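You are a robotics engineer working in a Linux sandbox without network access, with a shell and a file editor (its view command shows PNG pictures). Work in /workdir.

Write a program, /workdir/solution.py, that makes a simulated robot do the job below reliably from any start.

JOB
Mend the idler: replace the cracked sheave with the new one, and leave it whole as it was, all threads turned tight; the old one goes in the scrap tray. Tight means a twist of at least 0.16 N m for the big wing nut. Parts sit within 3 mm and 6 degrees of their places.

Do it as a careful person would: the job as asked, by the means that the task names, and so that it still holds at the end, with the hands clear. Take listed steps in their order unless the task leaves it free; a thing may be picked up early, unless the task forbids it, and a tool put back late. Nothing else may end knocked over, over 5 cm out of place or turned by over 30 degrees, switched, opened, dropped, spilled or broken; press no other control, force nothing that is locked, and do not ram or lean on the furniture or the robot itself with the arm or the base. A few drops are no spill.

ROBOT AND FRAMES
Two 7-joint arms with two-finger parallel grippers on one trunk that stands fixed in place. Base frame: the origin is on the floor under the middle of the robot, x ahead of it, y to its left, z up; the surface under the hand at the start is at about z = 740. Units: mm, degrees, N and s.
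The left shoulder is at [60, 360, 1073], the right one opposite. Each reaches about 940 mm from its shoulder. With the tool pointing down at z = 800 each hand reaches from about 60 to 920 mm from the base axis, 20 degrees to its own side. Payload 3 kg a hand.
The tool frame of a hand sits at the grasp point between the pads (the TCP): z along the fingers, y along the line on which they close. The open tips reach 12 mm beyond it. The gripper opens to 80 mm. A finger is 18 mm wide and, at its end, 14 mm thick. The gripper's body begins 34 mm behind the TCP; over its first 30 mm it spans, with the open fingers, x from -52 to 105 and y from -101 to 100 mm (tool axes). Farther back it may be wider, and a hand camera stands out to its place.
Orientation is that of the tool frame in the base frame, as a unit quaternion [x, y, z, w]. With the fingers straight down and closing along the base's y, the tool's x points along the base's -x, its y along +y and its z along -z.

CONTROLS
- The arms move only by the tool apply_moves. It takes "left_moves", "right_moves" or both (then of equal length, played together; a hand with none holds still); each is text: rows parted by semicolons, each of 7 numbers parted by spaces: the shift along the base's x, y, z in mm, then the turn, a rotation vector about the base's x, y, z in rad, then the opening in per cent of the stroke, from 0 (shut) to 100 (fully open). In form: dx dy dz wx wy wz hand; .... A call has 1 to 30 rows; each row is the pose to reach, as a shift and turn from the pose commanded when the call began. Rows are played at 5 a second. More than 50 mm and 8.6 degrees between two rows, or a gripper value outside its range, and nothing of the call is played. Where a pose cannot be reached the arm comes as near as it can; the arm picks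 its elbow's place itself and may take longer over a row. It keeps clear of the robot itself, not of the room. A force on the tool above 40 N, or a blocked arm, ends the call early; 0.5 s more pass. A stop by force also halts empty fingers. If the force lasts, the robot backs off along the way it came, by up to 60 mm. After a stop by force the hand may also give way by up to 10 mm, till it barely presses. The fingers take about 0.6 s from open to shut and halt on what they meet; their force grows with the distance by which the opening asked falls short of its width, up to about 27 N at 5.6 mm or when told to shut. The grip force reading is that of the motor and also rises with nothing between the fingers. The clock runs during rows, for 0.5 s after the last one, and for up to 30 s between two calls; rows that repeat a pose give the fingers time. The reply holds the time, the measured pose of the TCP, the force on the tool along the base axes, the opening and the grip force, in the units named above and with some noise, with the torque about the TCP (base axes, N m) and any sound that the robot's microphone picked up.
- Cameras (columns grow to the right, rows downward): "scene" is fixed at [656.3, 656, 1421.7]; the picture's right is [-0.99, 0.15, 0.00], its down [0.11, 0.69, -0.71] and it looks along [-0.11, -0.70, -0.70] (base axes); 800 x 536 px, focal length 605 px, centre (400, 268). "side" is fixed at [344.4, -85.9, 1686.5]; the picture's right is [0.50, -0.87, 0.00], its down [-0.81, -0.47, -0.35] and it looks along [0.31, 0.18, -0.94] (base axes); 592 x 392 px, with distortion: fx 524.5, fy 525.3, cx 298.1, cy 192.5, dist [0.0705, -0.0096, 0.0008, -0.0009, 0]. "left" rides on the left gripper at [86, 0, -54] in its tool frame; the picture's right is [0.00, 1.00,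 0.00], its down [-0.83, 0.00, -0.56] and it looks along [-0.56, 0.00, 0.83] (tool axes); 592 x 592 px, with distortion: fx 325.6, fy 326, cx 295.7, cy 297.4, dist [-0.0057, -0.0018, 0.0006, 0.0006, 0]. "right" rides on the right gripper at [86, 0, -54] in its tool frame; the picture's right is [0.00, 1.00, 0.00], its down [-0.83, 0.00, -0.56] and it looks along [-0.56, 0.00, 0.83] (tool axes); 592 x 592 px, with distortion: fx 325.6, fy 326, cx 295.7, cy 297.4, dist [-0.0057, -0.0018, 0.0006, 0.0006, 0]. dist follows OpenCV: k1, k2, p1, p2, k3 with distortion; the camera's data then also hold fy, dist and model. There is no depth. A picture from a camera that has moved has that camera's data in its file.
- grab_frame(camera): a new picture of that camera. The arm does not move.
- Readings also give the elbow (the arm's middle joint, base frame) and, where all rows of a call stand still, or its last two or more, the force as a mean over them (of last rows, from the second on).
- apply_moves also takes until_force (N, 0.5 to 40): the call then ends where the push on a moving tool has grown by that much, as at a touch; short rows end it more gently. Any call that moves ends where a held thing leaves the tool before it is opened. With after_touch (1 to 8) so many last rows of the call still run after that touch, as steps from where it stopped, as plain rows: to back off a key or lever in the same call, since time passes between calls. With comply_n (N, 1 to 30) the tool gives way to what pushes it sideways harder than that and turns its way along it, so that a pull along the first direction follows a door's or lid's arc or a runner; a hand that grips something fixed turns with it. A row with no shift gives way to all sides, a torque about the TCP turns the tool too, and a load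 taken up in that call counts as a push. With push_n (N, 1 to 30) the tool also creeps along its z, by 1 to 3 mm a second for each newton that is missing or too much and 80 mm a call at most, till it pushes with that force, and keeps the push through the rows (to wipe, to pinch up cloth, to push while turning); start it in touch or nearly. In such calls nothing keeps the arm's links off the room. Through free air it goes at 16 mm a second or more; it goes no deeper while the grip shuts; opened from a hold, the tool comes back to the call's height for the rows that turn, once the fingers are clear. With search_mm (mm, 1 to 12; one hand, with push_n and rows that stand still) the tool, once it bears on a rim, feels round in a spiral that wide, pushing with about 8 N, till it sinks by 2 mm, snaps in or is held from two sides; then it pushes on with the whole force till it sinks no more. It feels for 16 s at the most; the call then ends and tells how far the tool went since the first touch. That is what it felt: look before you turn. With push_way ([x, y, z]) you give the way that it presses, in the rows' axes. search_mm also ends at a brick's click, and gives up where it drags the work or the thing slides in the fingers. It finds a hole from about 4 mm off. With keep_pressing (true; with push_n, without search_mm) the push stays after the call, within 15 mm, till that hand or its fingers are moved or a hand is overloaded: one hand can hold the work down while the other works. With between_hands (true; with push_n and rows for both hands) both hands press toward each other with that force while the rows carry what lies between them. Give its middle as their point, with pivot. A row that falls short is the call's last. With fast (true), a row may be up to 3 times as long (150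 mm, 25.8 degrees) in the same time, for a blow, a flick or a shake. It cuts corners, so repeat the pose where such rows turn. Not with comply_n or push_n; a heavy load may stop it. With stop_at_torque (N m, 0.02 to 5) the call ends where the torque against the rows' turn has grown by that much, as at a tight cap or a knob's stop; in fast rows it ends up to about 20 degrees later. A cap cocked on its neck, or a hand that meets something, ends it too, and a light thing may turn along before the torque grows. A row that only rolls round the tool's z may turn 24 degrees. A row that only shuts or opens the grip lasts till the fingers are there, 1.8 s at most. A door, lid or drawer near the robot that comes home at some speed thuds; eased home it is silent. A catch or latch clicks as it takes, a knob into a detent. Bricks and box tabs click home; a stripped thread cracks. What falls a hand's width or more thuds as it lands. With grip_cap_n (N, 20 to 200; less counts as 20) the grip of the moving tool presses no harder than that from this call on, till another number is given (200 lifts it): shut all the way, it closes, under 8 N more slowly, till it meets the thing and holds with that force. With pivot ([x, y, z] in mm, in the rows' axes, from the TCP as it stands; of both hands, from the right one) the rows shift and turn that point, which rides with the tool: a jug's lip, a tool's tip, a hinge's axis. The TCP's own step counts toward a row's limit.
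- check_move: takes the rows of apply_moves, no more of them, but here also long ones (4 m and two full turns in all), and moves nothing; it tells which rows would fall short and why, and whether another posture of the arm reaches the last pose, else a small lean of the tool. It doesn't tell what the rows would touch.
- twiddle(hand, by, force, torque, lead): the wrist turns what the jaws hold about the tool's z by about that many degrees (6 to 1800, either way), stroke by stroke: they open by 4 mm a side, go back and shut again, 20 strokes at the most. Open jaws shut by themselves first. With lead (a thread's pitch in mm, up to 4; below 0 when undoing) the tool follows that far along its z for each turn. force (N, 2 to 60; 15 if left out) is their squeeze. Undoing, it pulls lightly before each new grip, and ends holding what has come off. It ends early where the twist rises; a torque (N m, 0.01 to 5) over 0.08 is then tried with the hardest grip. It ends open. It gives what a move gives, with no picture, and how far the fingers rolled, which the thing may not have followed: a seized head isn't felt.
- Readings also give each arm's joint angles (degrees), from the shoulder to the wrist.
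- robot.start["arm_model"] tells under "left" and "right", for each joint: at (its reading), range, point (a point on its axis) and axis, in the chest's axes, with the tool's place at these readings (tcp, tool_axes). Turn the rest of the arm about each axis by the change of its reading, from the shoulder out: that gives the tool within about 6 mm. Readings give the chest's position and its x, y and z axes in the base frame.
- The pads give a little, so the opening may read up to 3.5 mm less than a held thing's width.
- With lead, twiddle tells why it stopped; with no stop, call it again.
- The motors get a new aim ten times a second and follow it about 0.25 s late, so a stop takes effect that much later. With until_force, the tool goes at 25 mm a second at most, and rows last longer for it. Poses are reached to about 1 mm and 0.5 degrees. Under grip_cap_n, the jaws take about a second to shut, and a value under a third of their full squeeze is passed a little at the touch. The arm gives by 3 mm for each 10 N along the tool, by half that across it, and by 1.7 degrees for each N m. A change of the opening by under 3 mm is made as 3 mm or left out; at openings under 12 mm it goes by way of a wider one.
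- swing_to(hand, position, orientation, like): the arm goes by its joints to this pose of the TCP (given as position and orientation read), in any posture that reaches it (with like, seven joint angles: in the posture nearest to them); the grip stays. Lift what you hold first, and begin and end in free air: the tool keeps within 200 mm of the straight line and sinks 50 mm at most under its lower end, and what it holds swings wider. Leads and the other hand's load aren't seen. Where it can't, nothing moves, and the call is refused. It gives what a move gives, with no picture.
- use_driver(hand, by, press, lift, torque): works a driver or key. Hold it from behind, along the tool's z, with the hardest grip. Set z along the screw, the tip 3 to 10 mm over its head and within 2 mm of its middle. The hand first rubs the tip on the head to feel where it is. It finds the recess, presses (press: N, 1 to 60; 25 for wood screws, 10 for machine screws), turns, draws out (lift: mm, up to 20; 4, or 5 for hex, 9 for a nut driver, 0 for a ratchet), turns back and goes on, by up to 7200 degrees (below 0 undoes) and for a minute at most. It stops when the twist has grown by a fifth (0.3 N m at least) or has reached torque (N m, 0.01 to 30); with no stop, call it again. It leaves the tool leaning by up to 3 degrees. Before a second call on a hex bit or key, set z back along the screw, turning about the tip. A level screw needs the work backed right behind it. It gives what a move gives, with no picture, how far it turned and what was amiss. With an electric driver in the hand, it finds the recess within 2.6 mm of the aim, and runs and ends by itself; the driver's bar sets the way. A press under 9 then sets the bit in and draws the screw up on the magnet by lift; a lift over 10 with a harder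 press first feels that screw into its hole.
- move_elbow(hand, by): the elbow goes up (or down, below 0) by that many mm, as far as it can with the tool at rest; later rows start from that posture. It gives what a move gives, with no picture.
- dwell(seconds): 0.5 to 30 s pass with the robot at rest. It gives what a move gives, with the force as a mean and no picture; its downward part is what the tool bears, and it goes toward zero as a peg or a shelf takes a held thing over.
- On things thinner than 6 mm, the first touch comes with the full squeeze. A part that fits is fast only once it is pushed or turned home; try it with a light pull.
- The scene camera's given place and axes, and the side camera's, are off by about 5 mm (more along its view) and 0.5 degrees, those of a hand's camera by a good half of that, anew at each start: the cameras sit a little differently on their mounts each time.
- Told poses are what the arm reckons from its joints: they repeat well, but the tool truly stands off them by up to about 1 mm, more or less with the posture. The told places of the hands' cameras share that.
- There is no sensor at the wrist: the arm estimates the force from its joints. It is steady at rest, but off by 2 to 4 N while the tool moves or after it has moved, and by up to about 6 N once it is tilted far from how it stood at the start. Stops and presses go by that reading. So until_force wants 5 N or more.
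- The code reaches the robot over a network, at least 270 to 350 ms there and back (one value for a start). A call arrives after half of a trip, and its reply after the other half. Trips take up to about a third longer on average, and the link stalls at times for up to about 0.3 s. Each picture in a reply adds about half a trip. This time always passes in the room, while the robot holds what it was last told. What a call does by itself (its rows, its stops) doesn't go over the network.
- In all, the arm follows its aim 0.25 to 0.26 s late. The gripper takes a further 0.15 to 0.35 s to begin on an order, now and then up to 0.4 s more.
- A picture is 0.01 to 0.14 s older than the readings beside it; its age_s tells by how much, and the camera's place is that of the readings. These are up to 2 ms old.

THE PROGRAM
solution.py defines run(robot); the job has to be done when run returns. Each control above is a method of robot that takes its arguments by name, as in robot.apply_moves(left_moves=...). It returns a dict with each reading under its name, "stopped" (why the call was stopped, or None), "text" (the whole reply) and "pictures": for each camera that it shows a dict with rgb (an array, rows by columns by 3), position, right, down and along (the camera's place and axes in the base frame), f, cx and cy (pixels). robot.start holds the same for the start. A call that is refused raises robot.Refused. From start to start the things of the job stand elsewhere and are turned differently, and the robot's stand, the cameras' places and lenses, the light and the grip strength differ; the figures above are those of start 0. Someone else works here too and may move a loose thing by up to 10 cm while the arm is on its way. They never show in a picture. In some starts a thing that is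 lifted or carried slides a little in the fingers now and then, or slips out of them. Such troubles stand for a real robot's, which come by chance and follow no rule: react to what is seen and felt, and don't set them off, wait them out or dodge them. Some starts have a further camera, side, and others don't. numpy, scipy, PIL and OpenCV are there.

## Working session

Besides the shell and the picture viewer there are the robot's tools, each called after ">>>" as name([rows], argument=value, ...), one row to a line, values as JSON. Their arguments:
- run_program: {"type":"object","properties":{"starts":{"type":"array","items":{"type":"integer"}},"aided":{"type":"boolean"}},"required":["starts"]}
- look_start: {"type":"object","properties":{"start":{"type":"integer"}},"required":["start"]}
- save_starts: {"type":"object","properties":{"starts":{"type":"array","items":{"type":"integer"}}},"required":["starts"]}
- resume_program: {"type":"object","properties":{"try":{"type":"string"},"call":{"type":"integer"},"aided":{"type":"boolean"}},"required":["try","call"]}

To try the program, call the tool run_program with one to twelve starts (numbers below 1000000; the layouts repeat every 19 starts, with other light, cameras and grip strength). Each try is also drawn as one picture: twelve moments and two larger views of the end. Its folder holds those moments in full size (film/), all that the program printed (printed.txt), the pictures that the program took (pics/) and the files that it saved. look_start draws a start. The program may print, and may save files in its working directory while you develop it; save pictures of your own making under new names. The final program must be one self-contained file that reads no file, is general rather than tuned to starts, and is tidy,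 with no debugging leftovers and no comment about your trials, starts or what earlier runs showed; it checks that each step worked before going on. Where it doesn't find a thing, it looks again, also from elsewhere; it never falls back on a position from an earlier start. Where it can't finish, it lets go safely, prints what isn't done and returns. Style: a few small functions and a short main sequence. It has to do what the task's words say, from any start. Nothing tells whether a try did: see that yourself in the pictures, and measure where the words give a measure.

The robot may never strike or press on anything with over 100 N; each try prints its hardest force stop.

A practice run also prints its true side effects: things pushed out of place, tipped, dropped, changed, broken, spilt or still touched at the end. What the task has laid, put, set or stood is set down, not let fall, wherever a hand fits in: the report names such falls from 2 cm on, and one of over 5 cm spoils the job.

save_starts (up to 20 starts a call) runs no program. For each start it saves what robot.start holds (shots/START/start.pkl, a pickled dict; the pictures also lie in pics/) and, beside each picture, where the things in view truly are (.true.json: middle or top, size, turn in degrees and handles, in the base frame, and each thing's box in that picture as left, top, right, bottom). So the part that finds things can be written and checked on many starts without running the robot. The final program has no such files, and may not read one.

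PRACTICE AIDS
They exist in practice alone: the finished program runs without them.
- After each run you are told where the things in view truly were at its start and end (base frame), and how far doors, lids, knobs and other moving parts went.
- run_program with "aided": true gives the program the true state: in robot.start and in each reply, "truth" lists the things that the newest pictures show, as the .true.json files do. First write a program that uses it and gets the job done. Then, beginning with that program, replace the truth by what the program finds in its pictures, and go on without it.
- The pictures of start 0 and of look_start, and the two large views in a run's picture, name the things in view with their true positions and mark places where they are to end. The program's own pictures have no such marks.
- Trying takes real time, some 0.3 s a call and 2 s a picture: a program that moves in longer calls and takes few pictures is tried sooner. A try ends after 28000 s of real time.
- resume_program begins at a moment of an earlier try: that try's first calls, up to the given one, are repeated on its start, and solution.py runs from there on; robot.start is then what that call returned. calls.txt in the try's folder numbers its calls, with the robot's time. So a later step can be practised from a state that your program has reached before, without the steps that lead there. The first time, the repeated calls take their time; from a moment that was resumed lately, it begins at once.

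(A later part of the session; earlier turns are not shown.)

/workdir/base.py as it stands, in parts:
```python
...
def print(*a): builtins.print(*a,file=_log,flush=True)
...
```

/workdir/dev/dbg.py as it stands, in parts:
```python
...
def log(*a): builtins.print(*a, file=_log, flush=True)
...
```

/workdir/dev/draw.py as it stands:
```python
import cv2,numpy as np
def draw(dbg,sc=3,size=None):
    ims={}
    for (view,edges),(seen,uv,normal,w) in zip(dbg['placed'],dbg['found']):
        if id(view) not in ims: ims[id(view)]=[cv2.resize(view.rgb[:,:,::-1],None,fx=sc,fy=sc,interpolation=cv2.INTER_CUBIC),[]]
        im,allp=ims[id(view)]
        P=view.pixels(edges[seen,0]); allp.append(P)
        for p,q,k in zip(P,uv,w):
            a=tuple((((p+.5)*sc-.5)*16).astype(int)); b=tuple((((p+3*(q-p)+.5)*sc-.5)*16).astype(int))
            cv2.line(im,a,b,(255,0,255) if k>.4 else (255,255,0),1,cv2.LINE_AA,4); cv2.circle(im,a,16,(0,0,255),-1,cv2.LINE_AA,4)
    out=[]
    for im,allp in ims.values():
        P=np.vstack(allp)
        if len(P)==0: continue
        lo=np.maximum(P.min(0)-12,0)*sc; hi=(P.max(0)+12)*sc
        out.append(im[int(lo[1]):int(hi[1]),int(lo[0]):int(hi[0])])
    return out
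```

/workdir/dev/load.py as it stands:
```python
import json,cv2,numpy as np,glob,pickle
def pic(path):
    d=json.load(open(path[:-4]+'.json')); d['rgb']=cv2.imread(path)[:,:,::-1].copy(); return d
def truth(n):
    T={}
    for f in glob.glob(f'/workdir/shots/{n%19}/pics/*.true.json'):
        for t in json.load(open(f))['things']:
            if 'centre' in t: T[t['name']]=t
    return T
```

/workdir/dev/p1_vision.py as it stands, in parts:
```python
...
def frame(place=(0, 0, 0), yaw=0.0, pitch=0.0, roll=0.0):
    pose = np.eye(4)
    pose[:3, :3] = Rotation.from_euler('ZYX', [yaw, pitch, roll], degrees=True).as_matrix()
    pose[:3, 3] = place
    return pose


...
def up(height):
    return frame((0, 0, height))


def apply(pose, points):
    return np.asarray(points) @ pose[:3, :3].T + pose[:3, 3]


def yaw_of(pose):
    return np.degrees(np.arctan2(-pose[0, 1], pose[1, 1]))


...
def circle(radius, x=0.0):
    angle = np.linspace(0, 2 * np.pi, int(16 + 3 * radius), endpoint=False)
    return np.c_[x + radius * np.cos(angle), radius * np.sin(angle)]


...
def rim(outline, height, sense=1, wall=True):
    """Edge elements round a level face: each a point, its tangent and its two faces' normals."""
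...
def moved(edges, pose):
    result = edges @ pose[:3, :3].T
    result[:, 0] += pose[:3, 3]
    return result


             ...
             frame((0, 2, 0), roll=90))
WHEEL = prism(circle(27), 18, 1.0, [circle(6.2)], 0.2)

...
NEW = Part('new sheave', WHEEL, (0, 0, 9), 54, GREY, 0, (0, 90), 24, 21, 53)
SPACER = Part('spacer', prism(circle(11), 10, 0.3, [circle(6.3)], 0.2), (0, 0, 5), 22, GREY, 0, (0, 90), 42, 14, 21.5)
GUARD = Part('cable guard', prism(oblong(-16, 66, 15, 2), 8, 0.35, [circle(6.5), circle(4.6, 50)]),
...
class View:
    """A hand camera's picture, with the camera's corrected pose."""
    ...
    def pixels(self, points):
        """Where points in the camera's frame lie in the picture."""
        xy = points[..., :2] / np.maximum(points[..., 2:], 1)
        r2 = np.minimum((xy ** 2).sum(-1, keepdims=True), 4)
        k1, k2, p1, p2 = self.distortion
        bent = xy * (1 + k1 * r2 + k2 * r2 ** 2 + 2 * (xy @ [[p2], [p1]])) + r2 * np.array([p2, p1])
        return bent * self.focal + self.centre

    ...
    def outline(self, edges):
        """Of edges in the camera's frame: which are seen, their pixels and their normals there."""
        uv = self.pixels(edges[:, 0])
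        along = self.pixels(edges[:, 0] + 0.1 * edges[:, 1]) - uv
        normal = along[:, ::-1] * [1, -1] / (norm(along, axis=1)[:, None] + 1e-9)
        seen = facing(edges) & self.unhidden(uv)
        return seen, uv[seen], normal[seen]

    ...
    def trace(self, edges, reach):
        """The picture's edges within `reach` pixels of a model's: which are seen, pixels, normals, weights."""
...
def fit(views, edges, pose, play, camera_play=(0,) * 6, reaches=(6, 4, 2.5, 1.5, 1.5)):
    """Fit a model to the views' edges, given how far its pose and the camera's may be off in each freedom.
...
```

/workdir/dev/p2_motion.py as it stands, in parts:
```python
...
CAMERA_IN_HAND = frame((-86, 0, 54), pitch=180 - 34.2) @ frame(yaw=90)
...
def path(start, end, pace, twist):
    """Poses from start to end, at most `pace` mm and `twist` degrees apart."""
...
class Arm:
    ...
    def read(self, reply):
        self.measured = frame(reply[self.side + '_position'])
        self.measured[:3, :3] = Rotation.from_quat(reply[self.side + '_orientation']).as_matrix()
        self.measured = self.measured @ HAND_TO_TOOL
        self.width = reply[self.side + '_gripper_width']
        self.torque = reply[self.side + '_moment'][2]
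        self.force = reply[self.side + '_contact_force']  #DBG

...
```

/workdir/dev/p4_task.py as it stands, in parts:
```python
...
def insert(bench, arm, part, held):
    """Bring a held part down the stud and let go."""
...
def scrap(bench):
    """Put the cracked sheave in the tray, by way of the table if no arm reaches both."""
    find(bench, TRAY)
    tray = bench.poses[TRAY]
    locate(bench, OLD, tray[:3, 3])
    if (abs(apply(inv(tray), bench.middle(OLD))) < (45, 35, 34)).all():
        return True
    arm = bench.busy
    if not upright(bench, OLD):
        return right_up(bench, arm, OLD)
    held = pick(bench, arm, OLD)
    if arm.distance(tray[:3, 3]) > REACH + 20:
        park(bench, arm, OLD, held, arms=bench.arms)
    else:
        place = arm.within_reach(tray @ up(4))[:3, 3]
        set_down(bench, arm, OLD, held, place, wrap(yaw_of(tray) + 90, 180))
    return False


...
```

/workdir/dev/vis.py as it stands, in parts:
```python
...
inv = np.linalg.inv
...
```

View /workdir/runs/012_start0/film.png

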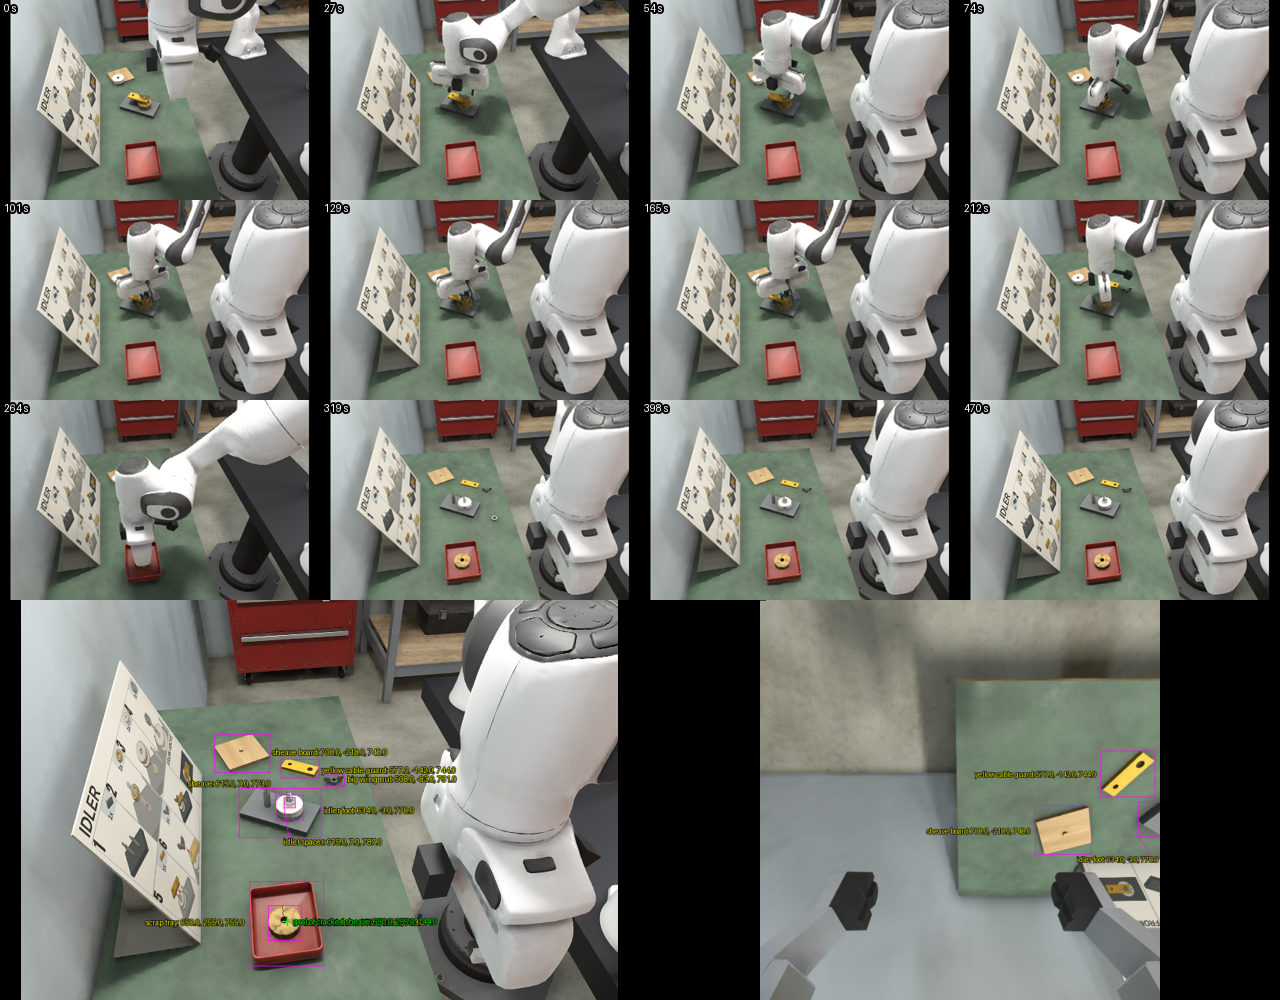

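```bash
cd /workdir && awk '/== fit the spacer/{c++} c>=1' runs/012_start0/log.txt | head -60 | cut -c1-250; ls runs/012_start0/pics | head -100 | tr '\n' ' '; cat sheet.py
```

```text
== fit the spacer
  go r t319 [480.0 -430.0 1040.0 y-0.0 t0.0,0.0] -> [480.2 -430.2 1040.0 y0.2 t0.0,-0.3] w 79.9 F [-1.6, 3.1, -0.2] Mz -0.07  
  go l t323 [531.0 42.0 890.0 y-0.0 t0.0,0.0] -> [531.7 43.2 890.4 y0.1 t-0.1,-0.1] w 79.6 F [-1.2, 1.3, -1.9] Mz -0.09  
  pic 41 l [531.0 43.0 890.2 y0.1 t-0.1,-0.1]
  go l t326 [531.0 122.0 890.0 y0.0 t-0.0,-0.0] -> [531.0 120.0 889.1 y0.1 t0.0,-0.1] w 79.6 F [0.3, 1.6, -0.5] Mz 0.04  
  pic 42 l [530.4 120.0 888.9 y0.1 t-0.0,-0.1]
find spacer 0.82 [506.8 81.8 738.8 y-0.0 t-0.8,-0.1] err [-0.28 -0.25 -1.16] tyaw -30.0 ttilt 0
grip spacer [506.8 81.8 752.8 y-0.0 t0.0,0.0] intrusion -29.2
  go l t330 [506.8 81.8 797.8 y-0.0 t0.0,0.0] -> [507.4 83.6 798.5 y-0.3 t0.1,-0.1] w 39.4 F [-1.1, 1.4, 0.0] Mz -0.06  
  pic 43 l [507.2 83.2 798.2 y-0.3 t0.0,-0.1]
pick spacer 0.80 [507.5 81.9 738.9 y-0.0 t-0.8,-0.1] err [ 0.43 -0.08 -1.15] tyaw -30.0 ttilt 0
  go l t332 [507.5 81.9 776.9 y-0.0 t0.0,-0.0] -> [507.7 81.6 777.6 y0.2 t0.1,-0.1] w 39.4 F [-0.7, 2.0, 0.1] Mz 0.0  
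  go l t334 [507.5 81.9 752.9 y-0.0 t0.0,-0.0] -> [507.6 81.6 753.5 y0.2 t0.1,-0.2] w 39.4 F [1.3, 0.4, 0.6] Mz -0.08 {'until_force': 8} 
  go l t335 [507.5 81.9 752.9 y-0.0 t0.0,-0.0] -> [507.7 82.0 753.7 y0.2 t0.1,0.2] w 21.2 F [1.1, 0.4, 0.0] Mz -0.1  
  go l t337 [507.5 81.9 862.0 y-0.0 t0.0,-0.0] -> [507.8 82.2 862.4 y0.2 t0.1,0.2] w 21.2 F [-0.4, 0.8, -1.0] Mz -0.19  
grip spacer [614.6 7.7 796.0 y0.0 t0.0,0.0] intrusion -2.5
  go l t339 [639.6 7.7 862.0 y-0.0 t0.0,-0.0] -> [639.5 8.1 862.5 y0.2 t0.1,0.2] w 21.2 F [-1.4, 0.6, -1.1] Mz -0.04  
  pic 44 l [639.4 7.9 862.3 y0.2 t0.0,0.2]
idler 0.67 [615.3 7.2 740.0 y-30.0 t0.0,0.0] err [ 0.4  -0.84  0.  ] tyaw -30.0 ttilt 0
in hand spacer 0.65 [0.7 0.2 -14.0 y-0.0 t-0.4,0.0] | free 0.71 [2.9 0.1 -15.1 y-0.0 t-2.2,0.3] | was [0.0 0.0 -14.0 y-0.0 t0.0,0.0] err [ 1.06  0.03 -0.63] tyaw -30.0 ttilt 0
  go l t340 [613.1 6.9 837.2 y-0.0 t2.2,-0.3] -> [613.0 7.5 837.6 y0.2 t1.9,-0.1] w 21.2 F [0.7, -0.4, 0.1] Mz -0.05  
  pic 45 l [612.7 7.2 837.3 y0.2 t2.1,-0.1]
in hand spacer 0.69 [2.8 0.2 -15.0 y-0.0 t-2.3,0.2] | free 0.69 [3.0 0.2 -15.1 y0.0 t-2.6,-0.1] | was [2.9 0.1 -15.1 y-0.0 t-2.2,0.3] err [ 2.94 -0.57 -1.8 ] tyaw -30.0 ttilt 2
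  go l t342 [613.1 6.9 837.1 y-0.0 t2.3,-0.2] -> [614.1 6.3 837.4 y-0.3 t2.6,-0.2] w 21.2 F [0.6, 1.2, 0.2] Mz -0.12  
  go l t344 [613.1 6.9 795.1 y-0.0 t2.3,-0.2] -> [614.2 6.5 813.0 y-0.3 t2.6,-0.2] w 21.2 F [-0.5, 0.3, 0.2] Mz 0.11 {'until_force': 6} stopped in row 8 (left hand): the force on the tool changed by as much as was asked; the commanded pose now lies o
  go l t349 [614.2 6.5 813.0 y-0.3 t2.6,-0.2] -> [616.2 7.5 794.7 y-0.2 t2.4,-0.6] w 21.2 F [0.4, 0.3, 1.5] Mz -0.03 {'push_n': 8, 'search_mm': 2.5} stopped in row 2 (left hand): it sank and bears again, or is held from two sides; the commanded pose 
  go l t350 [616.2 7.5 795.1 y-0.2 t2.4,-0.6] -> [616.2 7.5 794.7 y-0.2 t2.4,-0.6] w 21.2 F [0.3, 0.3, 0.8] Mz -0.02 {'until_force': 6} 
  go l t352 [616.2 7.5 862.0 y-0.2 t2.4,-0.6] -> [616.4 7.8 862.6 y-0.2 t2.4,-0.6] w 39.2 F [-0.4, 0.4, -2.2] Mz -0.1  
== fit the spacer
  go l t357 [480.0 430.0 1040.0 y-0.0 t0.0,0.0] -> [480.0 429.8 1040.2 y0.1 t-0.3,-0.0] w 79.9 F [-0.8, 0.5, -2.6] Mz -0.05  
  go r t360 [659.4 -43.8 890.0 y-0.0 t0.0,0.0] -> [659.7 -43.5 889.6 y0.1 t0.1,-0.1] w 79.9 F [1.1, 0.8, 0.9] Mz -0.04  
  pic 46 r [659.0 -43.8 890.0 y0.2 t-0.1,-0.3]
  go r t362 [659.4 36.2 890.0 y0.0 t0.0,0.0] -> [660.2 36.0 889.5 y0.0 t0.1,0.1] w 79.9 F [-1.2, 0.2, -1.0] Mz -0.01  
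  pic 47 r [659.2 36.5 890.4 y0.1 t0.1,-0.1]
find idler 0.72 [614.8 7.6 739.9 y-29.5 t0.0,0.0] err [-0.1  -0.23 -0.12] tyaw -30.0 ttilt 0
idler 0.72 [614.7 7.6 740.0 y-29.5 t0.0,0.0] err [-0.11 -0.24  0.  ] tyaw -30.0 ttilt 0
on stud spacer 0.32 [-0.0 0.0 48.1 y0.0 t0.3,0.2]
  go r t368 [480.0 -430.0 1040.0 y-0.0 t0.0,0.0] -> [480.8 -430.0 1039.5 y0.1 t0.0,-0.2] w 79.9 F [-0.8, 1.3, -0.1] Mz -0.04  
  go l t371 [639.6 -32.3 890.0 y-0.0 t0.0,0.0] -> [639.7 -32.2 889.6 y0.2 t-0.2,-0.2] w 79.9 F [-1.1, 0.0, -1.4] Mz -0.01  
  pic 48 l [639.2 -33.0 889.3 y0.1 t-0.3,-0.1]
  go l t373 [639.6 47.7 890.0 y-0.0 t-0.0,-0.0] -> [639.8 48.1 890.9 y0.0 t0.2,0.5] w 79.9 F [-0.4, 0.7, -0.7] Mz 0.21  
  pic 49 l [639.4 47.8 890.3 y0.0 t0.2,0.3]
find spacer 0.33 [593.2 18.7 753.4 y63.6 t64.6,-23.9] err [-17.27   9.64 -32.89] tyaw -30.0 ttilt 0
  go l t376 [560.0 230.0 1040.0 y-0.0 t0.0,0.0] -> [560.9 230.4 1039.9 y-0.1 t-0.1,-0.3] w 79.9 F [-0.9, 0.2, 0.5] Mz 0.11  
  pic 50 l [559.9 229.7 1039.8 y-0.1 t-0.1,-0.4]
  go l t379 [480.0 430.0 1040.0 y-0.0 t0.0,0.0] -> [480.8 431.3 1040.3 y0.2 t0.1,0.1] w 79.9 F [-0.4, 0.0, -0.8] Mz -0.06  
  go r t381 [560.0 -230.0 1040.0 y-0.0 t0.0,0.0] -> [560.6 -229.6 1039.7 y0.1 t0.1,-0.1] w 79.9 F [-1.7, 1.5, -1.1] Mz -0.2  
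  pic 51 r [559.9 -229.9 1039.9 y0.1 t0.1,-0.1]
  hint spacer 0.49 [506.1 -82.0 740.0 y-0.0 t0.0,0.0]
  go r t384 [480.0 -430.0 1040.0 y-0.0 t0.0,0.0] -> [481.3 -430.8 1039.4 y-0.3 t-0.1,0.1] w 79.9 F [-2.2, 2.5, -2.1] Mz -0.07  
  go l t388 [531.1 -122.0 890.0 y-0.0 t0.0,0.0] -> [532.5 -120.9 889.8 y0.3 t0.2,-0.2] w 79.9 F [0.0, 0.7, -0.7] Mz 0.04  
  pic 52 l [531.5 -121.2 889.7 y0.2 t0.1,0.1]
  go l t390 [531.1 -42.0 890.0 y-0.0 t0.0,0.0] -> [531.5 -41.8 890.5 y-0.3 t-0.2,0.2] w 79.9 F [0.3, -1.4, -0.6] Mz 0.11  
  pic 53 l [530.6 -42.1 890.4 y-0.3 t-0.2,0.1]
find spacer 0.38 [511.2 -84.2 731.9 y0.2 t6.1,4.0] err [-103.22  -90.81  -50.12] tyaw -30.0 ttilt 0
  hint spacer 0.30 [598.2 49.5 751.0 y159.1 t36.0,54.0]
  go l t392 [626.1 13.5 890.0 y0.0 t-0.0,0.0] -> [626.8 13.8 890.6 y-0.0 t0.5,0.0] w 79.9 F [0.4, 1.1, -0.6] Mz -0.06  
  pic 54 l [626.5 13.7 890.4 y0.1 t0.2,-0.1]
  go l t394 [626.1 93.5 890.0 y0.0 t-0.0,-0.0] -> [626.6 93.5 889.6 y-0.1 t-0.1,0.1] w 79.9 F [0.4, 0.4, -0.7] Mz -0.17  
  pic 55 l [626.3 93.2 889.4 y-0.0 t-0.0,0.0]
000_left.json 000_left.png 000_right.json 000_right.png 000_scene.json 000_scene.png 000_side.json 000_side.png 002_left.json 002_left.png 006_right.json 006_right.png 008_right.json 008_right.png 011_right.json 011_right.png 015_left.json 015_left.png 018_left.json 018_left.png 020_left.json 020_left.png 023_left.json 023_left.png 027_right.json 027_right.png 030_right.json 030_right.png 032_right.json 032_right.png 035_right.json 035_right.png 038_right.json 038_right.png 040_right.json 040_right.png 043_right.json 043_right.png 099_right.json 099_right.png 101_right.json 101_right.png 104_right.json 104_right.png 114_right.json 114_right.png 116_right.json 116_right.png 118_right.json 118_right.png 129_right.json 129_right.png 132_left.json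 132_left.png 135_left.json 135_left.png 137_left.json 137_left.png 139_left.json 139_left.png 141_left.json 141_left.png 143_left.json 143_left.png 154_left.json 154_left.png 156_left.json 156_left.png 158_left.json 158_left.png 160_left.json 160_left.png 162_left.json 162_left.png 166_right.json 166_right.png 168_right.json 168_right.png 170_right.json 170_right.png 172_right.json 172_right.png 179_right.json 179_right.png 181_right.json 181_right.png 186_right.json 186_right.png 188_right.json 188_right.png 192_left.json 192_left.png 194_left.json 194_left.png 196_left.json 196_left.png 203_left.json 203_left.png 205_left.json 205_left.png import cv2,numpy as np,sys,os
def sheet(files,name,cols=3,sc=1.0,crop=None):
    ims=[]
    for f in files:
        im=cv2.imread(f) if isinstance(f,str) else f
        if crop: im=im[crop[1]:crop[3],crop[0]:crop[2]]
        im=cv2.resize(im,None,fx=sc,fy=sc,interpolation=cv2.INTER_AREA if sc<1 else cv2.INTER_CUBIC)
        if isinstance(f,str): cv2.putText(im,os.path.basename(f)[:-4],(5,20),0,0.6,(0,0,255),2)
        ims.append(im)
    H=max(i.shape[0] for i in ims);W=max(i.shape[1] for i in ims)
    ims=[np.pad(i,((0,H-i.shape[0]),(0,W-i.shape[1]),(0,0))) for i in ims]
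    while len(ims)%cols: ims.append(np.zeros_like(ims[0]))
    cv2.imwrite(name,np.vstack([np.hstack(ims[i:i+cols]) for i in range(0,len(ims),cols)]))
if __name__=='__main__':
    crop=None; a=sys.argv[1:]
    if ',' in a[0]: crop=[int(x) for x in a.pop(0).split(',')]
    sheet(a[2:],'v/a.png',int(a[0]),float(a[1]),crop)
```

```bash
cd /workdir && awk '/== unscrew/{c++} /== take off the cable/{c=0} c>=1' runs/012_start0/log.txt | cut -c1-220
```

```text
== unscrew the wing nut
  go r t61 [659.3 -43.1 890.0 y-0.0 t0.0,-0.0] -> [659.9 -43.0 889.9 y-0.2 t0.1,-0.3] w 79.9 F [-3.4, 1.7, -0.7] Mz -0.11  
  pic 12 r [659.4 -42.8 890.1 y-0.0 t0.0,-0.3]
  go r t63 [659.3 36.9 890.0 y-0.0 t0.0,-0.0] -> [658.8 37.1 889.4 y0.1 t-0.1,0.5] w 79.9 F [-1.2, 2.6, -1.0] Mz -0.08  
  pic 13 r [659.2 37.3 890.9 y0.0 t-0.2,0.3]
find idler 0.59 [615.1 7.8 739.9 y-29.8 t0.0,0.0] err [-0.76 -0.08 -0.12] tyaw -30.0 ttilt 0
idler 0.59 [615.1 7.8 740.0 y-29.8 t0.0,0.0] err [-0.8  -0.08  0.  ] tyaw -30.0 ttilt 0
on stud wing nut 0.56 [-0.0 -0.1 60.3 y-0.2 t0.3,0.7]
  go r t69 [615.1 7.8 854.8 y-29.9 t0.0,0.0] -> [616.1 7.0 853.4 y-30.1 t0.2,-0.3] w 54.0 F [-0.3, 1.9, 0.5] Mz -0.05  
  pic 14 r [615.5 7.5 853.8 y-30.2 t0.2,-0.3]
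idler 0.53 [615.1 8.1 740.0 y-29.8 t0.0,0.0] err [-0.79  0.13  0.  ] tyaw -30.0 ttilt 0
  go r t70 [615.1 8.1 838.8 y-29.9 t-0.0,0.0] -> [615.1 8.4 839.2 y-29.5 t-0.2,0.2] w 54.0 F [-2.4, 1.7, -0.4] Mz -0.08  
  go r t72 [615.1 8.1 814.8 y-29.9 t-0.0,0.0] -> [615.1 8.7 814.9 y-29.5 t-0.2,0.3] w 54.0 F [-0.9, 1.9, 0.1] Mz -0.07 {'until_force': 8} 
  go r t74 [615.1 8.1 814.8 y-29.9 t-0.0,0.0] -> [614.9 8.4 814.9 y-29.5 t-0.2,0.3] w 17.3 F [-1.7, 1.2, 0.2] Mz -0.09  
  go r t76 [615.1 8.1 815.3 y110.0 t0.0,-0.0] -> [615.7 7.0 815.3 y110.5 t0.0,-0.0] w 17.3 F [1.2, 0.2, -0.4] Mz -0.12  
  go r t81 [615.1 8.1 815.3 y-70.0 t0.0,0.0] -> [615.4 7.8 814.9 y-69.9 t0.1,0.1] w 17.1 F [-1.4, -0.6, -0.9] Mz -0.1  
  go r t83 [615.1 8.1 815.9 y110.0 t0.0,0.0] -> [615.5 7.6 815.5 y110.5 t-0.1,-0.1] w 17.1 F [0.6, -2.5, 0.4] Mz -0.32  
  go r t88 [615.1 8.1 815.9 y-70.0 t0.0,0.0] -> [615.3 8.1 816.1 y-69.9 t-0.2,0.3] w 17.1 F [-0.6, 0.2, 0.0] Mz -0.08  
  go r t90 [615.1 8.1 816.5 y110.0 t0.0,0.0] -> [615.6 7.3 816.8 y110.8 t0.0,-0.0] w 17.1 F [0.1, -0.7, 2.2] Mz -0.21  
  go r t94 [615.1 8.1 816.5 y-70.0 t0.0,0.0] -> [615.3 8.2 816.5 y-69.8 t-0.0,0.2] w 17.1 F [0.5, 1.6, 0.0] Mz -0.05  
  go r t97 [615.1 8.1 817.1 y110.0 t0.0,0.0] -> [615.3 7.1 817.4 y110.6 t0.0,-0.0] w 17.1 F [-0.2, -3.0, -0.5] Mz -0.07  
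  go r t101 [615.1 8.1 817.1 y-70.0 t0.0,0.0] -> [614.9 7.9 817.4 y-69.6 t0.2,0.0] w 17.1 F [-0.6, 2.0, -0.7] Mz -0.07  
  go r t104 [615.1 8.1 817.8 y110.0 t0.0,0.0] -> [615.3 7.2 818.0 y110.6 t0.1,-0.3] w 17.1 F [-2.2, -0.3, -1.0] Mz -0.03  
  go r t108 [615.1 8.1 817.8 y-70.0 t0.0,0.0] -> [614.9 8.0 817.5 y-69.9 t-0.1,0.1] w 17.1 F [-3.0, 0.5, -0.1] Mz 0.05  
  go r t111 [615.1 8.1 818.4 y110.0 t0.0,0.0] -> [615.5 6.8 818.2 y110.5 t0.0,-0.2] w 17.1 F [-1.1, -3.3, -1.0] Mz -0.12  
  go r t115 [615.1 8.1 818.4 y-70.0 t0.0,0.0] -> [615.0 8.2 818.1 y-70.0 t-0.0,0.0] w 17.1 F [-2.4, 2.8, -0.4] Mz -0.14  
  go r t117 [615.1 8.1 819.0 y110.0 t0.0,0.0] -> [615.4 6.9 818.6 y110.4 t-0.2,-0.0] w 17.1 F [-2.3, -0.5, -0.9] Mz -0.08  
  go r t122 [615.1 8.1 819.0 y-70.0 t0.0,0.0] -> [615.0 8.2 819.0 y-69.8 t-0.2,0.4] w 17.1 F [-1.8, 1.4, 0.1] Mz 0.04  
  go r t124 [615.1 8.1 819.6 y110.0 t0.0,0.0] -> [615.4 7.0 819.4 y110.6 t0.0,-0.2] w 17.1 F [0.4, -0.7, -0.4] Mz 0.07  
  go r t129 [615.1 8.1 819.6 y-70.0 t0.0,0.0] -> [615.1 7.6 819.0 y-69.8 t-0.2,0.1] w 17.1 F [-2.5, 0.4, 0.1] Mz -0.13  
  go r t131 [615.1 8.1 820.3 y110.0 t0.0,0.0] -> [615.1 7.5 819.8 y110.7 t0.2,0.0] w 17.1 F [-3.1, -2.1, -0.2] Mz -0.18  
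  go r t136 [615.1 8.1 820.3 y-70.0 t0.0,0.0] -> [615.0 8.1 819.9 y-69.6 t0.2,0.4] w 17.1 F [-3.2, -0.9, 1.3] Mz -0.13  
  go r t138 [615.1 8.1 820.9 y110.0 t0.0,0.0] -> [615.2 7.2 820.7 y110.5 t0.0,-0.2] w 17.1 F [-3.0, 0.5, -0.3] Mz -0.03  
  go r t140 [615.1 8.1 824.4 y110.0 t0.0,0.0] -> [615.2 7.2 820.7 y110.2 t0.0,-0.2] w 17.1 F [-1.7, 0.1, -6.8] Mz 0.0  
  go r t141 [615.1 8.1 820.9 y110.0 t0.0,0.0] -> [615.2 7.2 820.7 y110.2 t0.0,-0.2] w 17.1 F [-3.8, -1.7, -0.2] Mz 0.0  
  go r t146 [615.1 8.1 820.9 y-70.0 t0.0,0.0] -> [615.0 8.0 820.6 y-69.8 t0.2,0.3] w 17.1 F [-0.8, 1.2, -1.3] Mz -0.04  
  go r t148 [615.1 8.1 821.5 y110.0 t0.0,0.0] -> [615.4 7.0 821.1 y110.5 t0.0,-0.2] w 17.1 F [-2.4, -1.1, -1.1] Mz -0.11  
  go r t150 [615.1 8.1 825.0 y110.0 t0.0,0.0] -> [615.4 7.0 821.2 y110.4 t0.1,-0.1] w 17.1 F [-0.4, -0.6, -8.8] Mz -0.08  
  go r t151 [615.1 8.1 821.5 y110.0 t0.0,0.0] -> [615.3 7.0 821.2 y110.4 t0.1,-0.1] w 17.1 F [-2.8, -2.4, -1.9] Mz -0.08  
  go r t155 [615.1 8.1 821.5 y-70.0 t0.0,0.0] -> [614.9 8.2 821.0 y-69.8 t-0.1,0.3] w 17.3 F [-3.7, 0.4, -0.4] Mz -0.11  
  go r t158 [615.1 8.1 822.1 y110.0 t0.0,0.0] -> [615.5 7.1 821.9 y110.7 t0.0,-0.0] w 17.1 F [-2.7, -1.2, -0.8] Mz -0.01  
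  go r t159 [615.1 8.1 825.6 y110.0 t0.0,0.0] -> [615.5 7.1 821.9 y110.4 t0.1,0.1] w 17.1 F [-1.9, -1.6, -7.5] Mz -0.01  
  go r t160 [615.1 8.1 822.1 y110.0 t0.0,0.0] -> [615.5 7.1 821.9 y110.4 t-0.0,0.2] w 17.1 F [-4.2, -3.4, -0.6] Mz 0.0  
  go r t165 [615.1 8.1 822.1 y-70.0 t0.0,0.0] -> [615.0 7.6 822.3 y-69.9 t0.1,0.1] w 17.1 F [-0.3, 0.9, 1.9] Mz -0.05  
  go r t168 [615.1 8.1 822.8 y110.0 t0.0,0.0] -> [615.1 7.5 822.7 y110.2 t-0.2,-0.4] w 17.1 F [-0.9, -0.3, 2.6] Mz -0.17  
  go r t169 [615.1 8.1 826.3 y110.0 t0.0,0.0] -> [615.0 7.8 826.3 y109.9 t-0.2,-0.4] w 17.1 F [-0.5, 0.6, -0.3] Mz -0.17  
  go r t170 [615.1 8.1 822.8 y110.0 t0.0,0.0] -> [615.0 7.9 822.6 y109.9 t-0.2,-0.4] w 17.1 F [-0.7, 0.3, 1.3] Mz -0.13  
  go r t172 [615.1 8.1 862.0 y110.0 t0.0,0.0] -> [614.8 8.0 861.9 y110.1 t-0.2,-0.4] w 17.1 F [-2.4, 0.1, -1.0] Mz -0.04  
  go r t175 [508.0 -84.0 779.5 y35.0 t0.0,0.0] -> [508.2 -84.3 779.3 y35.5 t-0.0,-0.0] w 17.1 F [-2.7, 2.2, 1.2] Mz -0.23  
  go r t178 [508.0 -84.0 751.5 y35.0 t0.0,0.0] -> [507.6 -83.7 754.9 y35.0 t-0.4,-0.2] w 17.1 F [-1.2, 0.4, 1.8] Mz -0.09 {'until_force': 6} stopped in row 7 (right hand): the force on the tool changed by as much as was 
  go r t180 [507.6 -83.7 862.0 y35.0 t-0.4,-0.2] -> [507.5 -84.4 862.4 y35.0 t-0.3,-0.2] w 35.1 F [0.4, 1.2, -0.6] Mz -0.07  
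== take off the wing nut
```

```bash
cd /workdir && cat > dev/rv.py <<'EOF'
import sys,glob,pickle,json,cv2,numpy as np
sys.path.insert(0,'/workdir/dev')
from load import pic
from draw import draw
exec(open('/workdir/dev/p1_vision.py').read()+open('/workdir/dev/p2_motion.py').read())
np.set_printoptions(precision=2, suppress=True, linewidth=250)
def show(p):
    if p is None: return 'None'
    return '[%.2f %.2f %.2f y%.1f t%.1f,%.1f]' % (*p[:3, 3], yaw_of(p), *np.degrees(np.arcsin(np.clip(p[:2, 2], -1, 1)))) + ('DOWN' if p[2, 2] < 0 else '')
_c={}
def run(name):
    if name not in _c:
        d='/workdir/runs/'+name
        files=sorted((f for f in glob.glob(d+'/pics/*.png') if not f.split('/')[-1].startswith('000')),key=lambda f:int(f.split('/')[-1].split('_')[0]))
        _c[name]=files,pickle.load(open(d+'/shots.pkl','rb'))
    return _c[name]
def rv(name,k):
    files,shots=run(name); s=shots[k]; p=pic(files[k])
    for i,key in enumerate(('right','down','along','position')): p[key]=s['told'][:3,i]
    v=View(p,s['correction'],s['width']); v.truth=s['truth']; v.hand=v.told@inv(CAMERA_IN_HAND); v.file=files[k]
    return v
def tile(ims,cols,name='/workdir/v/a.png'):
    H=max(i.shape[0] for i in ims);W=max(i.shape[1] for i in ims)
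    ims=[np.pad(i,((0,H-i.shape[0]),(0,W-i.shape[1]),(0,0))) for i in ims]
    while len(ims)%cols: ims.append(np.zeros_like(ims[0]))
    cv2.imwrite(name,np.vstack([np.hstack(ims[i:i+cols]) for i in range(0,len(ims),cols)]))
def crop(v,point,half=50,sc=4,edges=None,pose=None):
    u=v.pixels(apply(inv(v.pose),point)); x0,y0=np.clip(np.int32(u)-half,0,592-2*half)
    im=cv2.resize(v.rgb[y0:y0+2*half,x0:x0+2*half,::-1],None,fx=sc,fy=sc,interpolation=cv2.INTER_CUBIC)
    if edges is not None:
        _,uv,_=v.outline(moved(edges,inv(v.pose)@pose))
        for p in uv: cv2.circle(im,tuple((((p-[x0,y0]+.5)*sc-.5)*16).astype(int)),14,(0,0,255),-1,cv2.LINE_AA,4)
    return im
EOF
cat > dev/t7.py <<'EOF'
exec(open('/workdir/dev/rv.py').read())
ims=[]
for k in (44,45):
    v=rv('012_start0',k); P=v.hand@up(-14)
    ims+=[crop(v,P[:3,3]+[0,0,5],55,4),crop(v,P[:3,3]+[0,0,5],55,4,SPACER.edges,P)]
v=rv('012_start0',43); P=frame((507.5,81.9,740))
ims+=[crop(v,P[:3,3]+[0,0,5],37,6),crop(v,P[:3,3]+[0,0,5],37,6,SPACER.edges,P)]
for k in (46,):
    v=rv('012_start0',k); P=frame((614.7,7.6,782))
    ims+=[crop(v,P[:3,3]+[0,0,5],55,4),crop(v,P[:3,3]+[0,0,5],55,4,SPACER.edges,P)]
tile(ims,4)
EOF
python3 dev/t7.py
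```

```text
(no output)
```

View /workdir/v/a.png

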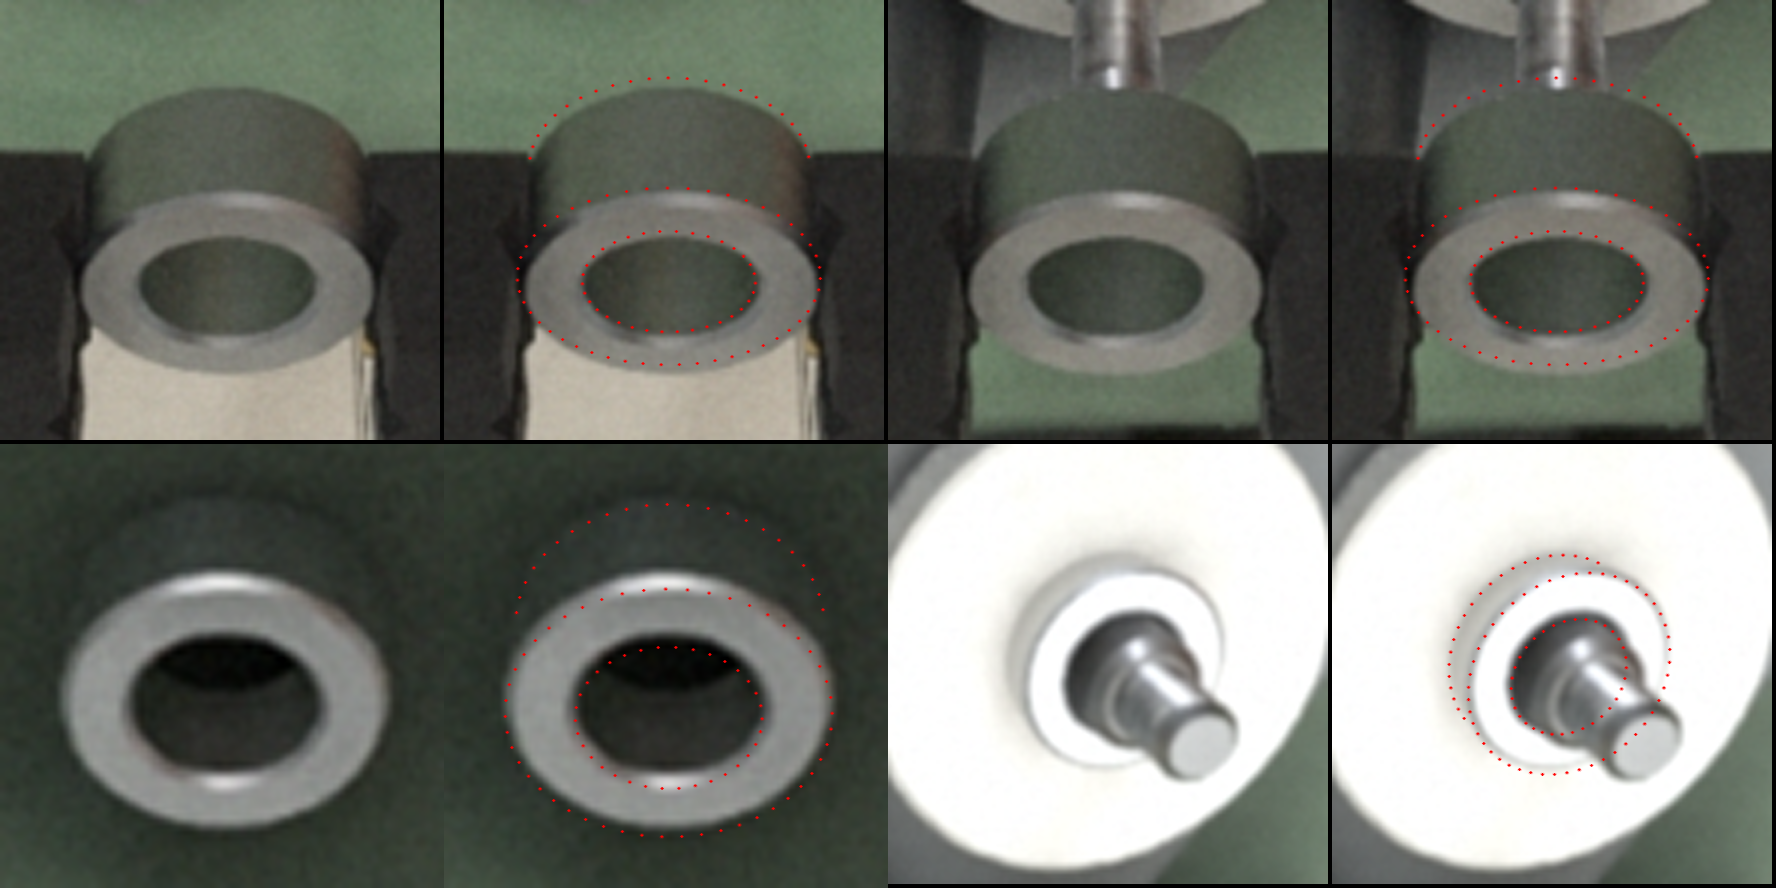

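```bash
cd /workdir && cat > dev/dims.py <<'EOF'
exec(open('/workdir/dev/rv.py').read())
import re
def parse(name):
    """events: (kind, part, score, pose, pic indices)"""
    ev=[]; pics=[]
    for l in open(f'/workdir/runs/{name}/log.txt'):
        m=re.match(r'  pic (\d+)',l)
        if m: pics.append(int(m[1])); continue
        m=re.match(r'(find|pick|in hand|on stud|idler) ?(.*?) ?(-?\d\.\d\d) \[(\S+) (\S+) (\S+) y(\S+) t(\S+),(\S+)\]',l)
        if m:
            x,y,z,yaw,tx,ty=map(float,m.groups()[3:])
            ev.append((m[1],m[2],float(m[3]),(x,y,z,yaw,tx,ty),list(pics[-3:]),l))
    return ev
def solve(obs,rings,label):
    """obs: (views, pose, play); rings: list of [radius,z,sense,wall,x]"""
    rings=[list(r) for r in rings]
    def model(rs): return [rim(circle(r0[0],r0[4])*0+ (circle(r0[0])*r[0]/r0[0]+[r0[4],0]),r[1],r[2],r[3]) for r,r0 in zip(rs,rings0)]
    rings0=[list(r) for r in rings]
    poses=[o[1] for o in obs]
    for it in range(6):
        E=np.vstack(model(rings)); A=[];b=[];W=[]; n=2*len(rings); N=n+2*len(obs); sc=[]
        for i,(views,p0,play) in enumerate(obs):
            for v in views:
                loc=moved(E,inv(v.pose)@poses[i]); seen,uv,nrm,w=v.trace(loc,4 if it<2 else 2)
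                f=lambda E_,P:((v.pixels(moved(E_,inv(v.pose)@P)[seen,0])-uv)*nrm).sum(1)
                e=f(E,poses[i]); J=np.zeros((len(e),N))
                for k in range(n):
                    rs=[list(r) for r in rings]; rs[k//2][k%2]+=.01; J[:,k]=(f(np.vstack(model(rs)),poses[i])-e)/.01
                for k in range(2): J[:,n+2*i+k]=(f(E,frame(np.eye(3)[k]*.01)@poses[i])-e)/.01
                A.append(J);b.append(e);W.append(w/(1+(e/.7)**2)); sc.append(v.score(E,poses[i]))
        A=np.vstack(A);b=np.concatenate(b);W=np.concatenate(W)
        pr=np.r_[np.full(n,2.),np.repeat([o[2]**-2. for o in obs],2)]
        x0=np.r_[np.ravel([np.subtract(r[:2],r0[:2]) for r,r0 in zip(rings,rings0)]),np.ravel([(p-o[1])[:2,3] for p,o in zip(poses,obs)])]
        s=-np.linalg.solve(A.T*W@A+np.diag(pr),A.T*W@b+pr*x0)
        for k in range(n): rings[k//2][k%2]+=s[k]
        poses=[frame((*s[n+2*i:n+2*i+2],0))@p for i,p in enumerate(poses)]
    print(label,[np.round(r[:2],2).tolist() for r in rings],'score',np.round(np.mean(sc),2),'shift',np.array([(p-o[1])[:2,3] for p,o in zip(poses,obs)]).round(1).tolist())
    return rings
if __name__=='__main__':
  R=[f'012_start{k}' for k in range(3)]
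  SP=[[11,9.7,1,True,0],[11,.3,-1,True,0],[6.3,9.8,1,False,0]]
  WH=[[27,17,1,True,0],[27,1,-1,True,0],[6.2,17.8,1,False,0]]
  for pn,rings,grip in (('spacer',SP,14),('new sheave',WH,21),('cracked sheave',WH,21)):
    T=[];H=[];S=[]
    for r in R:
        for kind,part,score,p,pics,l in parse(r):
            if part!=pn: continue
            if kind=='pick' and score>.45 and abs(p[4])+abs(p[5])<3:
                z={738:740,739:740,740:740,750:750,763:764,764:764,781:782,782:782}[int(p[2])]
                (T if z<760 else S).append(([rv(r,k) for k in pics],frame((p[0],p[1],z)),3))
            if kind=='in hand' and not (r.endswith('2') and pn=='new sheave'):
                v=rv(r,pics[-1]); H.append(([v],v.hand@up(-grip),.05))
    for lab,o in (('table',T),('stud',S),('hand',H),('all',T+S+H)):
        if o: solve(o,rings,pn+' '+lab)
EOF
python3 dev/dims.py
```

```text
spacer table [[10.96, 9.34], [9.45, -1.33], [6.29, 9.42]] score 0.86 shift [[-1.0, -0.0], [0.0, 0.0], [-0.7, -0.0]]
spacer stud [[11.02, 8.89], [10.87, 0.01], [6.9, 9.76]] score 0.63 shift [[0.5, 0.0], [0.3, -0.1], [-0.1, -0.3]]
spacer hand [[11.01, 9.99], [10.98, 0.97], [6.34, 9.93]] score 0.61 shift [[0.1, 0.0], [0.1, 0.0], [-0.0, 0.0], [-0.0, 0.0], [-0.0, 0.0], [-0.0, 0.0]]
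spacer all [[10.96, 9.81], [10.79, 0.7], [6.4, 9.85]] score 0.68 shift [[-1.2, -0.0], [-0.2, 0.0], [-0.9, -0.0], [0.1, -0.0], [-0.2, -0.2], [-0.6, -0.4], [0.1, 0.0], [0.1, 0.0], [-0.0, 0.0], [-0.0, 0.0], [-0.0, 0.0], [-0.0, 0.0]]
new sheave table [[27.1, 17.05], [26.96, 0.71], [6.22, 17.5]] score 0.92 shift [[0.2, -0.3], [0.3, 0.1], [0.2, 0.1]]
new sheave hand [[26.95, 16.88], [26.88, 0.63], [6.21, 17.14]] score 0.65 shift [[-0.1, -0.0], [-0.1, -0.0], [0.1, 0.0], [0.1, 0.0]]
new sheave all [[27.1, 16.93], [26.97, 0.75], [6.23, 17.23]] score 0.83 shift [[0.2, -0.3], [0.3, 0.1], [0.2, 0.0], [-0.1, -0.0], [-0.1, -0.0], [0.1, 0.0], [0.1, 0.0]]
cracked sheave stud [[27.09, 16.59], [26.87, -0.07], [6.82, 17.1]] score 0.7 shift [[0.3, -0.1], [-0.0, 0.1], [0.2, -0.2]]
cracked sheave all [[27.09, 16.59], [26.87, -0.07], [6.82, 17.1]] score 0.7 shift [[0.3, -0.1], [-0.0, 0.1], [0.2, -0.2]]
```

```bash
cd /workdir && sed -i 's/WHEEL = prism(circle(27), 18, 1.0, \[circle(6.2)\], 0.2)/WHEEL = prism(circle(27), 17.6, 0.65, [circle(6.2)], 0.35)/; s/prism(circle(11), 10, 0.3, \[circle(6.3)\], 0.2)/prism(circle(11), 9.6, 0.3, [circle(6.3)], 0.25)/' dev/p1_vision.py && cat > dev/t8.py <<'EOF'
__name__='x'
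exec(open('/workdir/dev/dims.py').read())
R=[f'012_start{k}' for k in range(3)]
P={'spacer':SPACER,'new sheave':NEW}
ims=[]
for r in R:
    for kind,part,score,p,pics,l in parse(r):
        if kind=='in hand':
            v=rv(r,pics[-1]); part=P[part]; h=up(-part.grip)
            out=[]
            for play in ((1,.5,.3,.7,.7,0),(3,1,3,4,8,0),(1,1,3,4,8,0)):
                s,pose=fit([v],part.edges,v.hand@h,play); out+=['%.2f'%s,show(inv(v.hand)@pose)]
                if play[0]==3 and part is SPACER: ims+=draw(fit.last,5)
            print(r,part.name,*out)
tile(ims,3)
for r,ks,xy in (('012_start0',(46,47),(614.7,7.6)),):
    vs=[rv(r,k) for k in ks]
    for z in (780,782,784,786,788): 
        s,p=fit(vs,SPACER.edges,frame((*xy,z)),(.5,.5,2,2,2,0),reaches=(4,2.5,1.5)); print(z,s,show(p),[v.score(SPACER.edges,p) for v in vs])
EOF
python3 dev/t8.py
```

```text
012_start0 new sheave 0.64 [0.18 -0.03 -21.34 y0.0 t-0.2,-0.0] 0.66 [0.53 -0.04 -21.59 y-0.0 t-0.5,0.0] 0.66 [0.47 -0.03 -21.55 y-0.0 t-0.4,0.0]
012_start0 new sheave 0.64 [0.19 0.02 -21.32 y0.0 t-0.3,-0.2] 0.65 [0.52 0.01 -21.56 y0.0 t-0.6,-0.2] 0.65 [0.48 0.01 -21.53 y0.0 t-0.5,-0.2]
012_start0 spacer 0.67 [0.92 0.17 -13.75 y-0.0 t-0.4,0.1] 0.68 [0.77 0.17 -13.54 y-0.0 t-1.0,0.2] 0.66 [0.50 0.18 -13.37 y-0.0 t-0.9,0.2]
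012_start0 spacer 0.66 [0.96 0.19 -13.78 y-0.0 t-0.4,0.0] 0.68 [0.88 0.20 -13.57 y0.0 t-1.3,-0.0] 0.66 [0.55 0.21 -13.37 y0.0 t-1.0,-0.1]
012_start1 new sheave 0.69 [0.51 0.09 -21.05 y0.0 t-0.4,-0.0] 0.69 [0.70 0.08 -21.18 y0.0 t-0.6,-0.0] 0.68 [0.61 0.09 -21.11 y0.0 t-0.6,-0.0]
012_start1 new sheave 0.66 [0.48 0.09 -21.09 y-0.0 t-0.3,0.0] 0.66 [0.68 0.10 -21.23 y0.0 t-0.5,-0.0] 0.66 [0.60 0.09 -21.17 y-0.0 t-0.4,0.0]
012_start1 spacer 0.56 [0.53 -0.01 -13.91 y0.0 t-0.3,-0.1] 0.56 [1.20 0.04 -14.26 y0.0 t-1.2,-0.1] 0.55 [0.40 0.01 -13.76 y0.0 t-0.7,-0.2]
012_start1 spacer 0.63 [0.54 0.00 -13.91 y0.0 t-0.3,-0.0] 0.63 [0.92 0.03 -14.01 y-0.0 t-1.3,0.0] 0.63 [0.33 0.00 -13.62 y-0.0 t-1.0,0.1]
012_start2 new sheave 0.42 [0.63 0.28 -20.90 y-0.0 t-0.3,0.2] 0.38 [0.35 -0.35 -21.55 y-0.0 t-0.0,2.4] 0.37 [0.27 -0.39 -21.64 y0.0 t0.3,2.4]
012_start2 new sheave 0.41 [0.51 0.24 -21.00 y-0.0 t-0.0,0.1] 0.41 [0.77 -0.20 -21.88 y0.0 t0.5,1.2] 0.40 [0.45 -0.13 -21.66 y0.0 t0.9,1.0]
012_start2 spacer 0.66 [0.44 0.12 -13.78 y-0.0 t-0.5,0.0] 0.66 [0.01 0.14 -13.32 y-0.0 t-1.3,0.0] 0.66 [0.01 0.14 -13.32 y-0.0 t-1.3,0.0]
012_start2 spacer 0.61 [0.41 0.13 -13.82 y-0.0 t-0.4,0.0] 0.61 [0.01 0.11 -13.35 y-0.0 t-1.2,0.4] 0.61 [0.00 0.10 -13.34 y-0.0 t-1.2,0.4]
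780 0.3048981856611378 [614.82 7.75 779.89 y0.0 t0.4,0.4] [np.float64(0.5101494057592559), np.float64(0.3048981856611378)]
782 0.35365158991174306 [614.38 7.59 781.58 y-0.0 t-0.9,0.3] [np.float64(0.5052589511211848), np.float64(0.35365158991174306)]
784 0.29698362200489087 [614.33 7.41 782.61 y-0.0 t0.0,-0.6] [np.float64(0.4887544240024776), np.float64(0.29698362200489087)]
786 0.3297496892953974 [614.68 7.37 786.07 y0.0 t-0.8,-0.7] [np.float64(0.34784283392175386), np.float64(0.3297496892953974)]
788 0.3233185606609013 [614.71 7.65 788.46 y0.0 t0.5,0.0] [np.float64(0.33478684691317173), np.float64(0.3233185606609013)]
```

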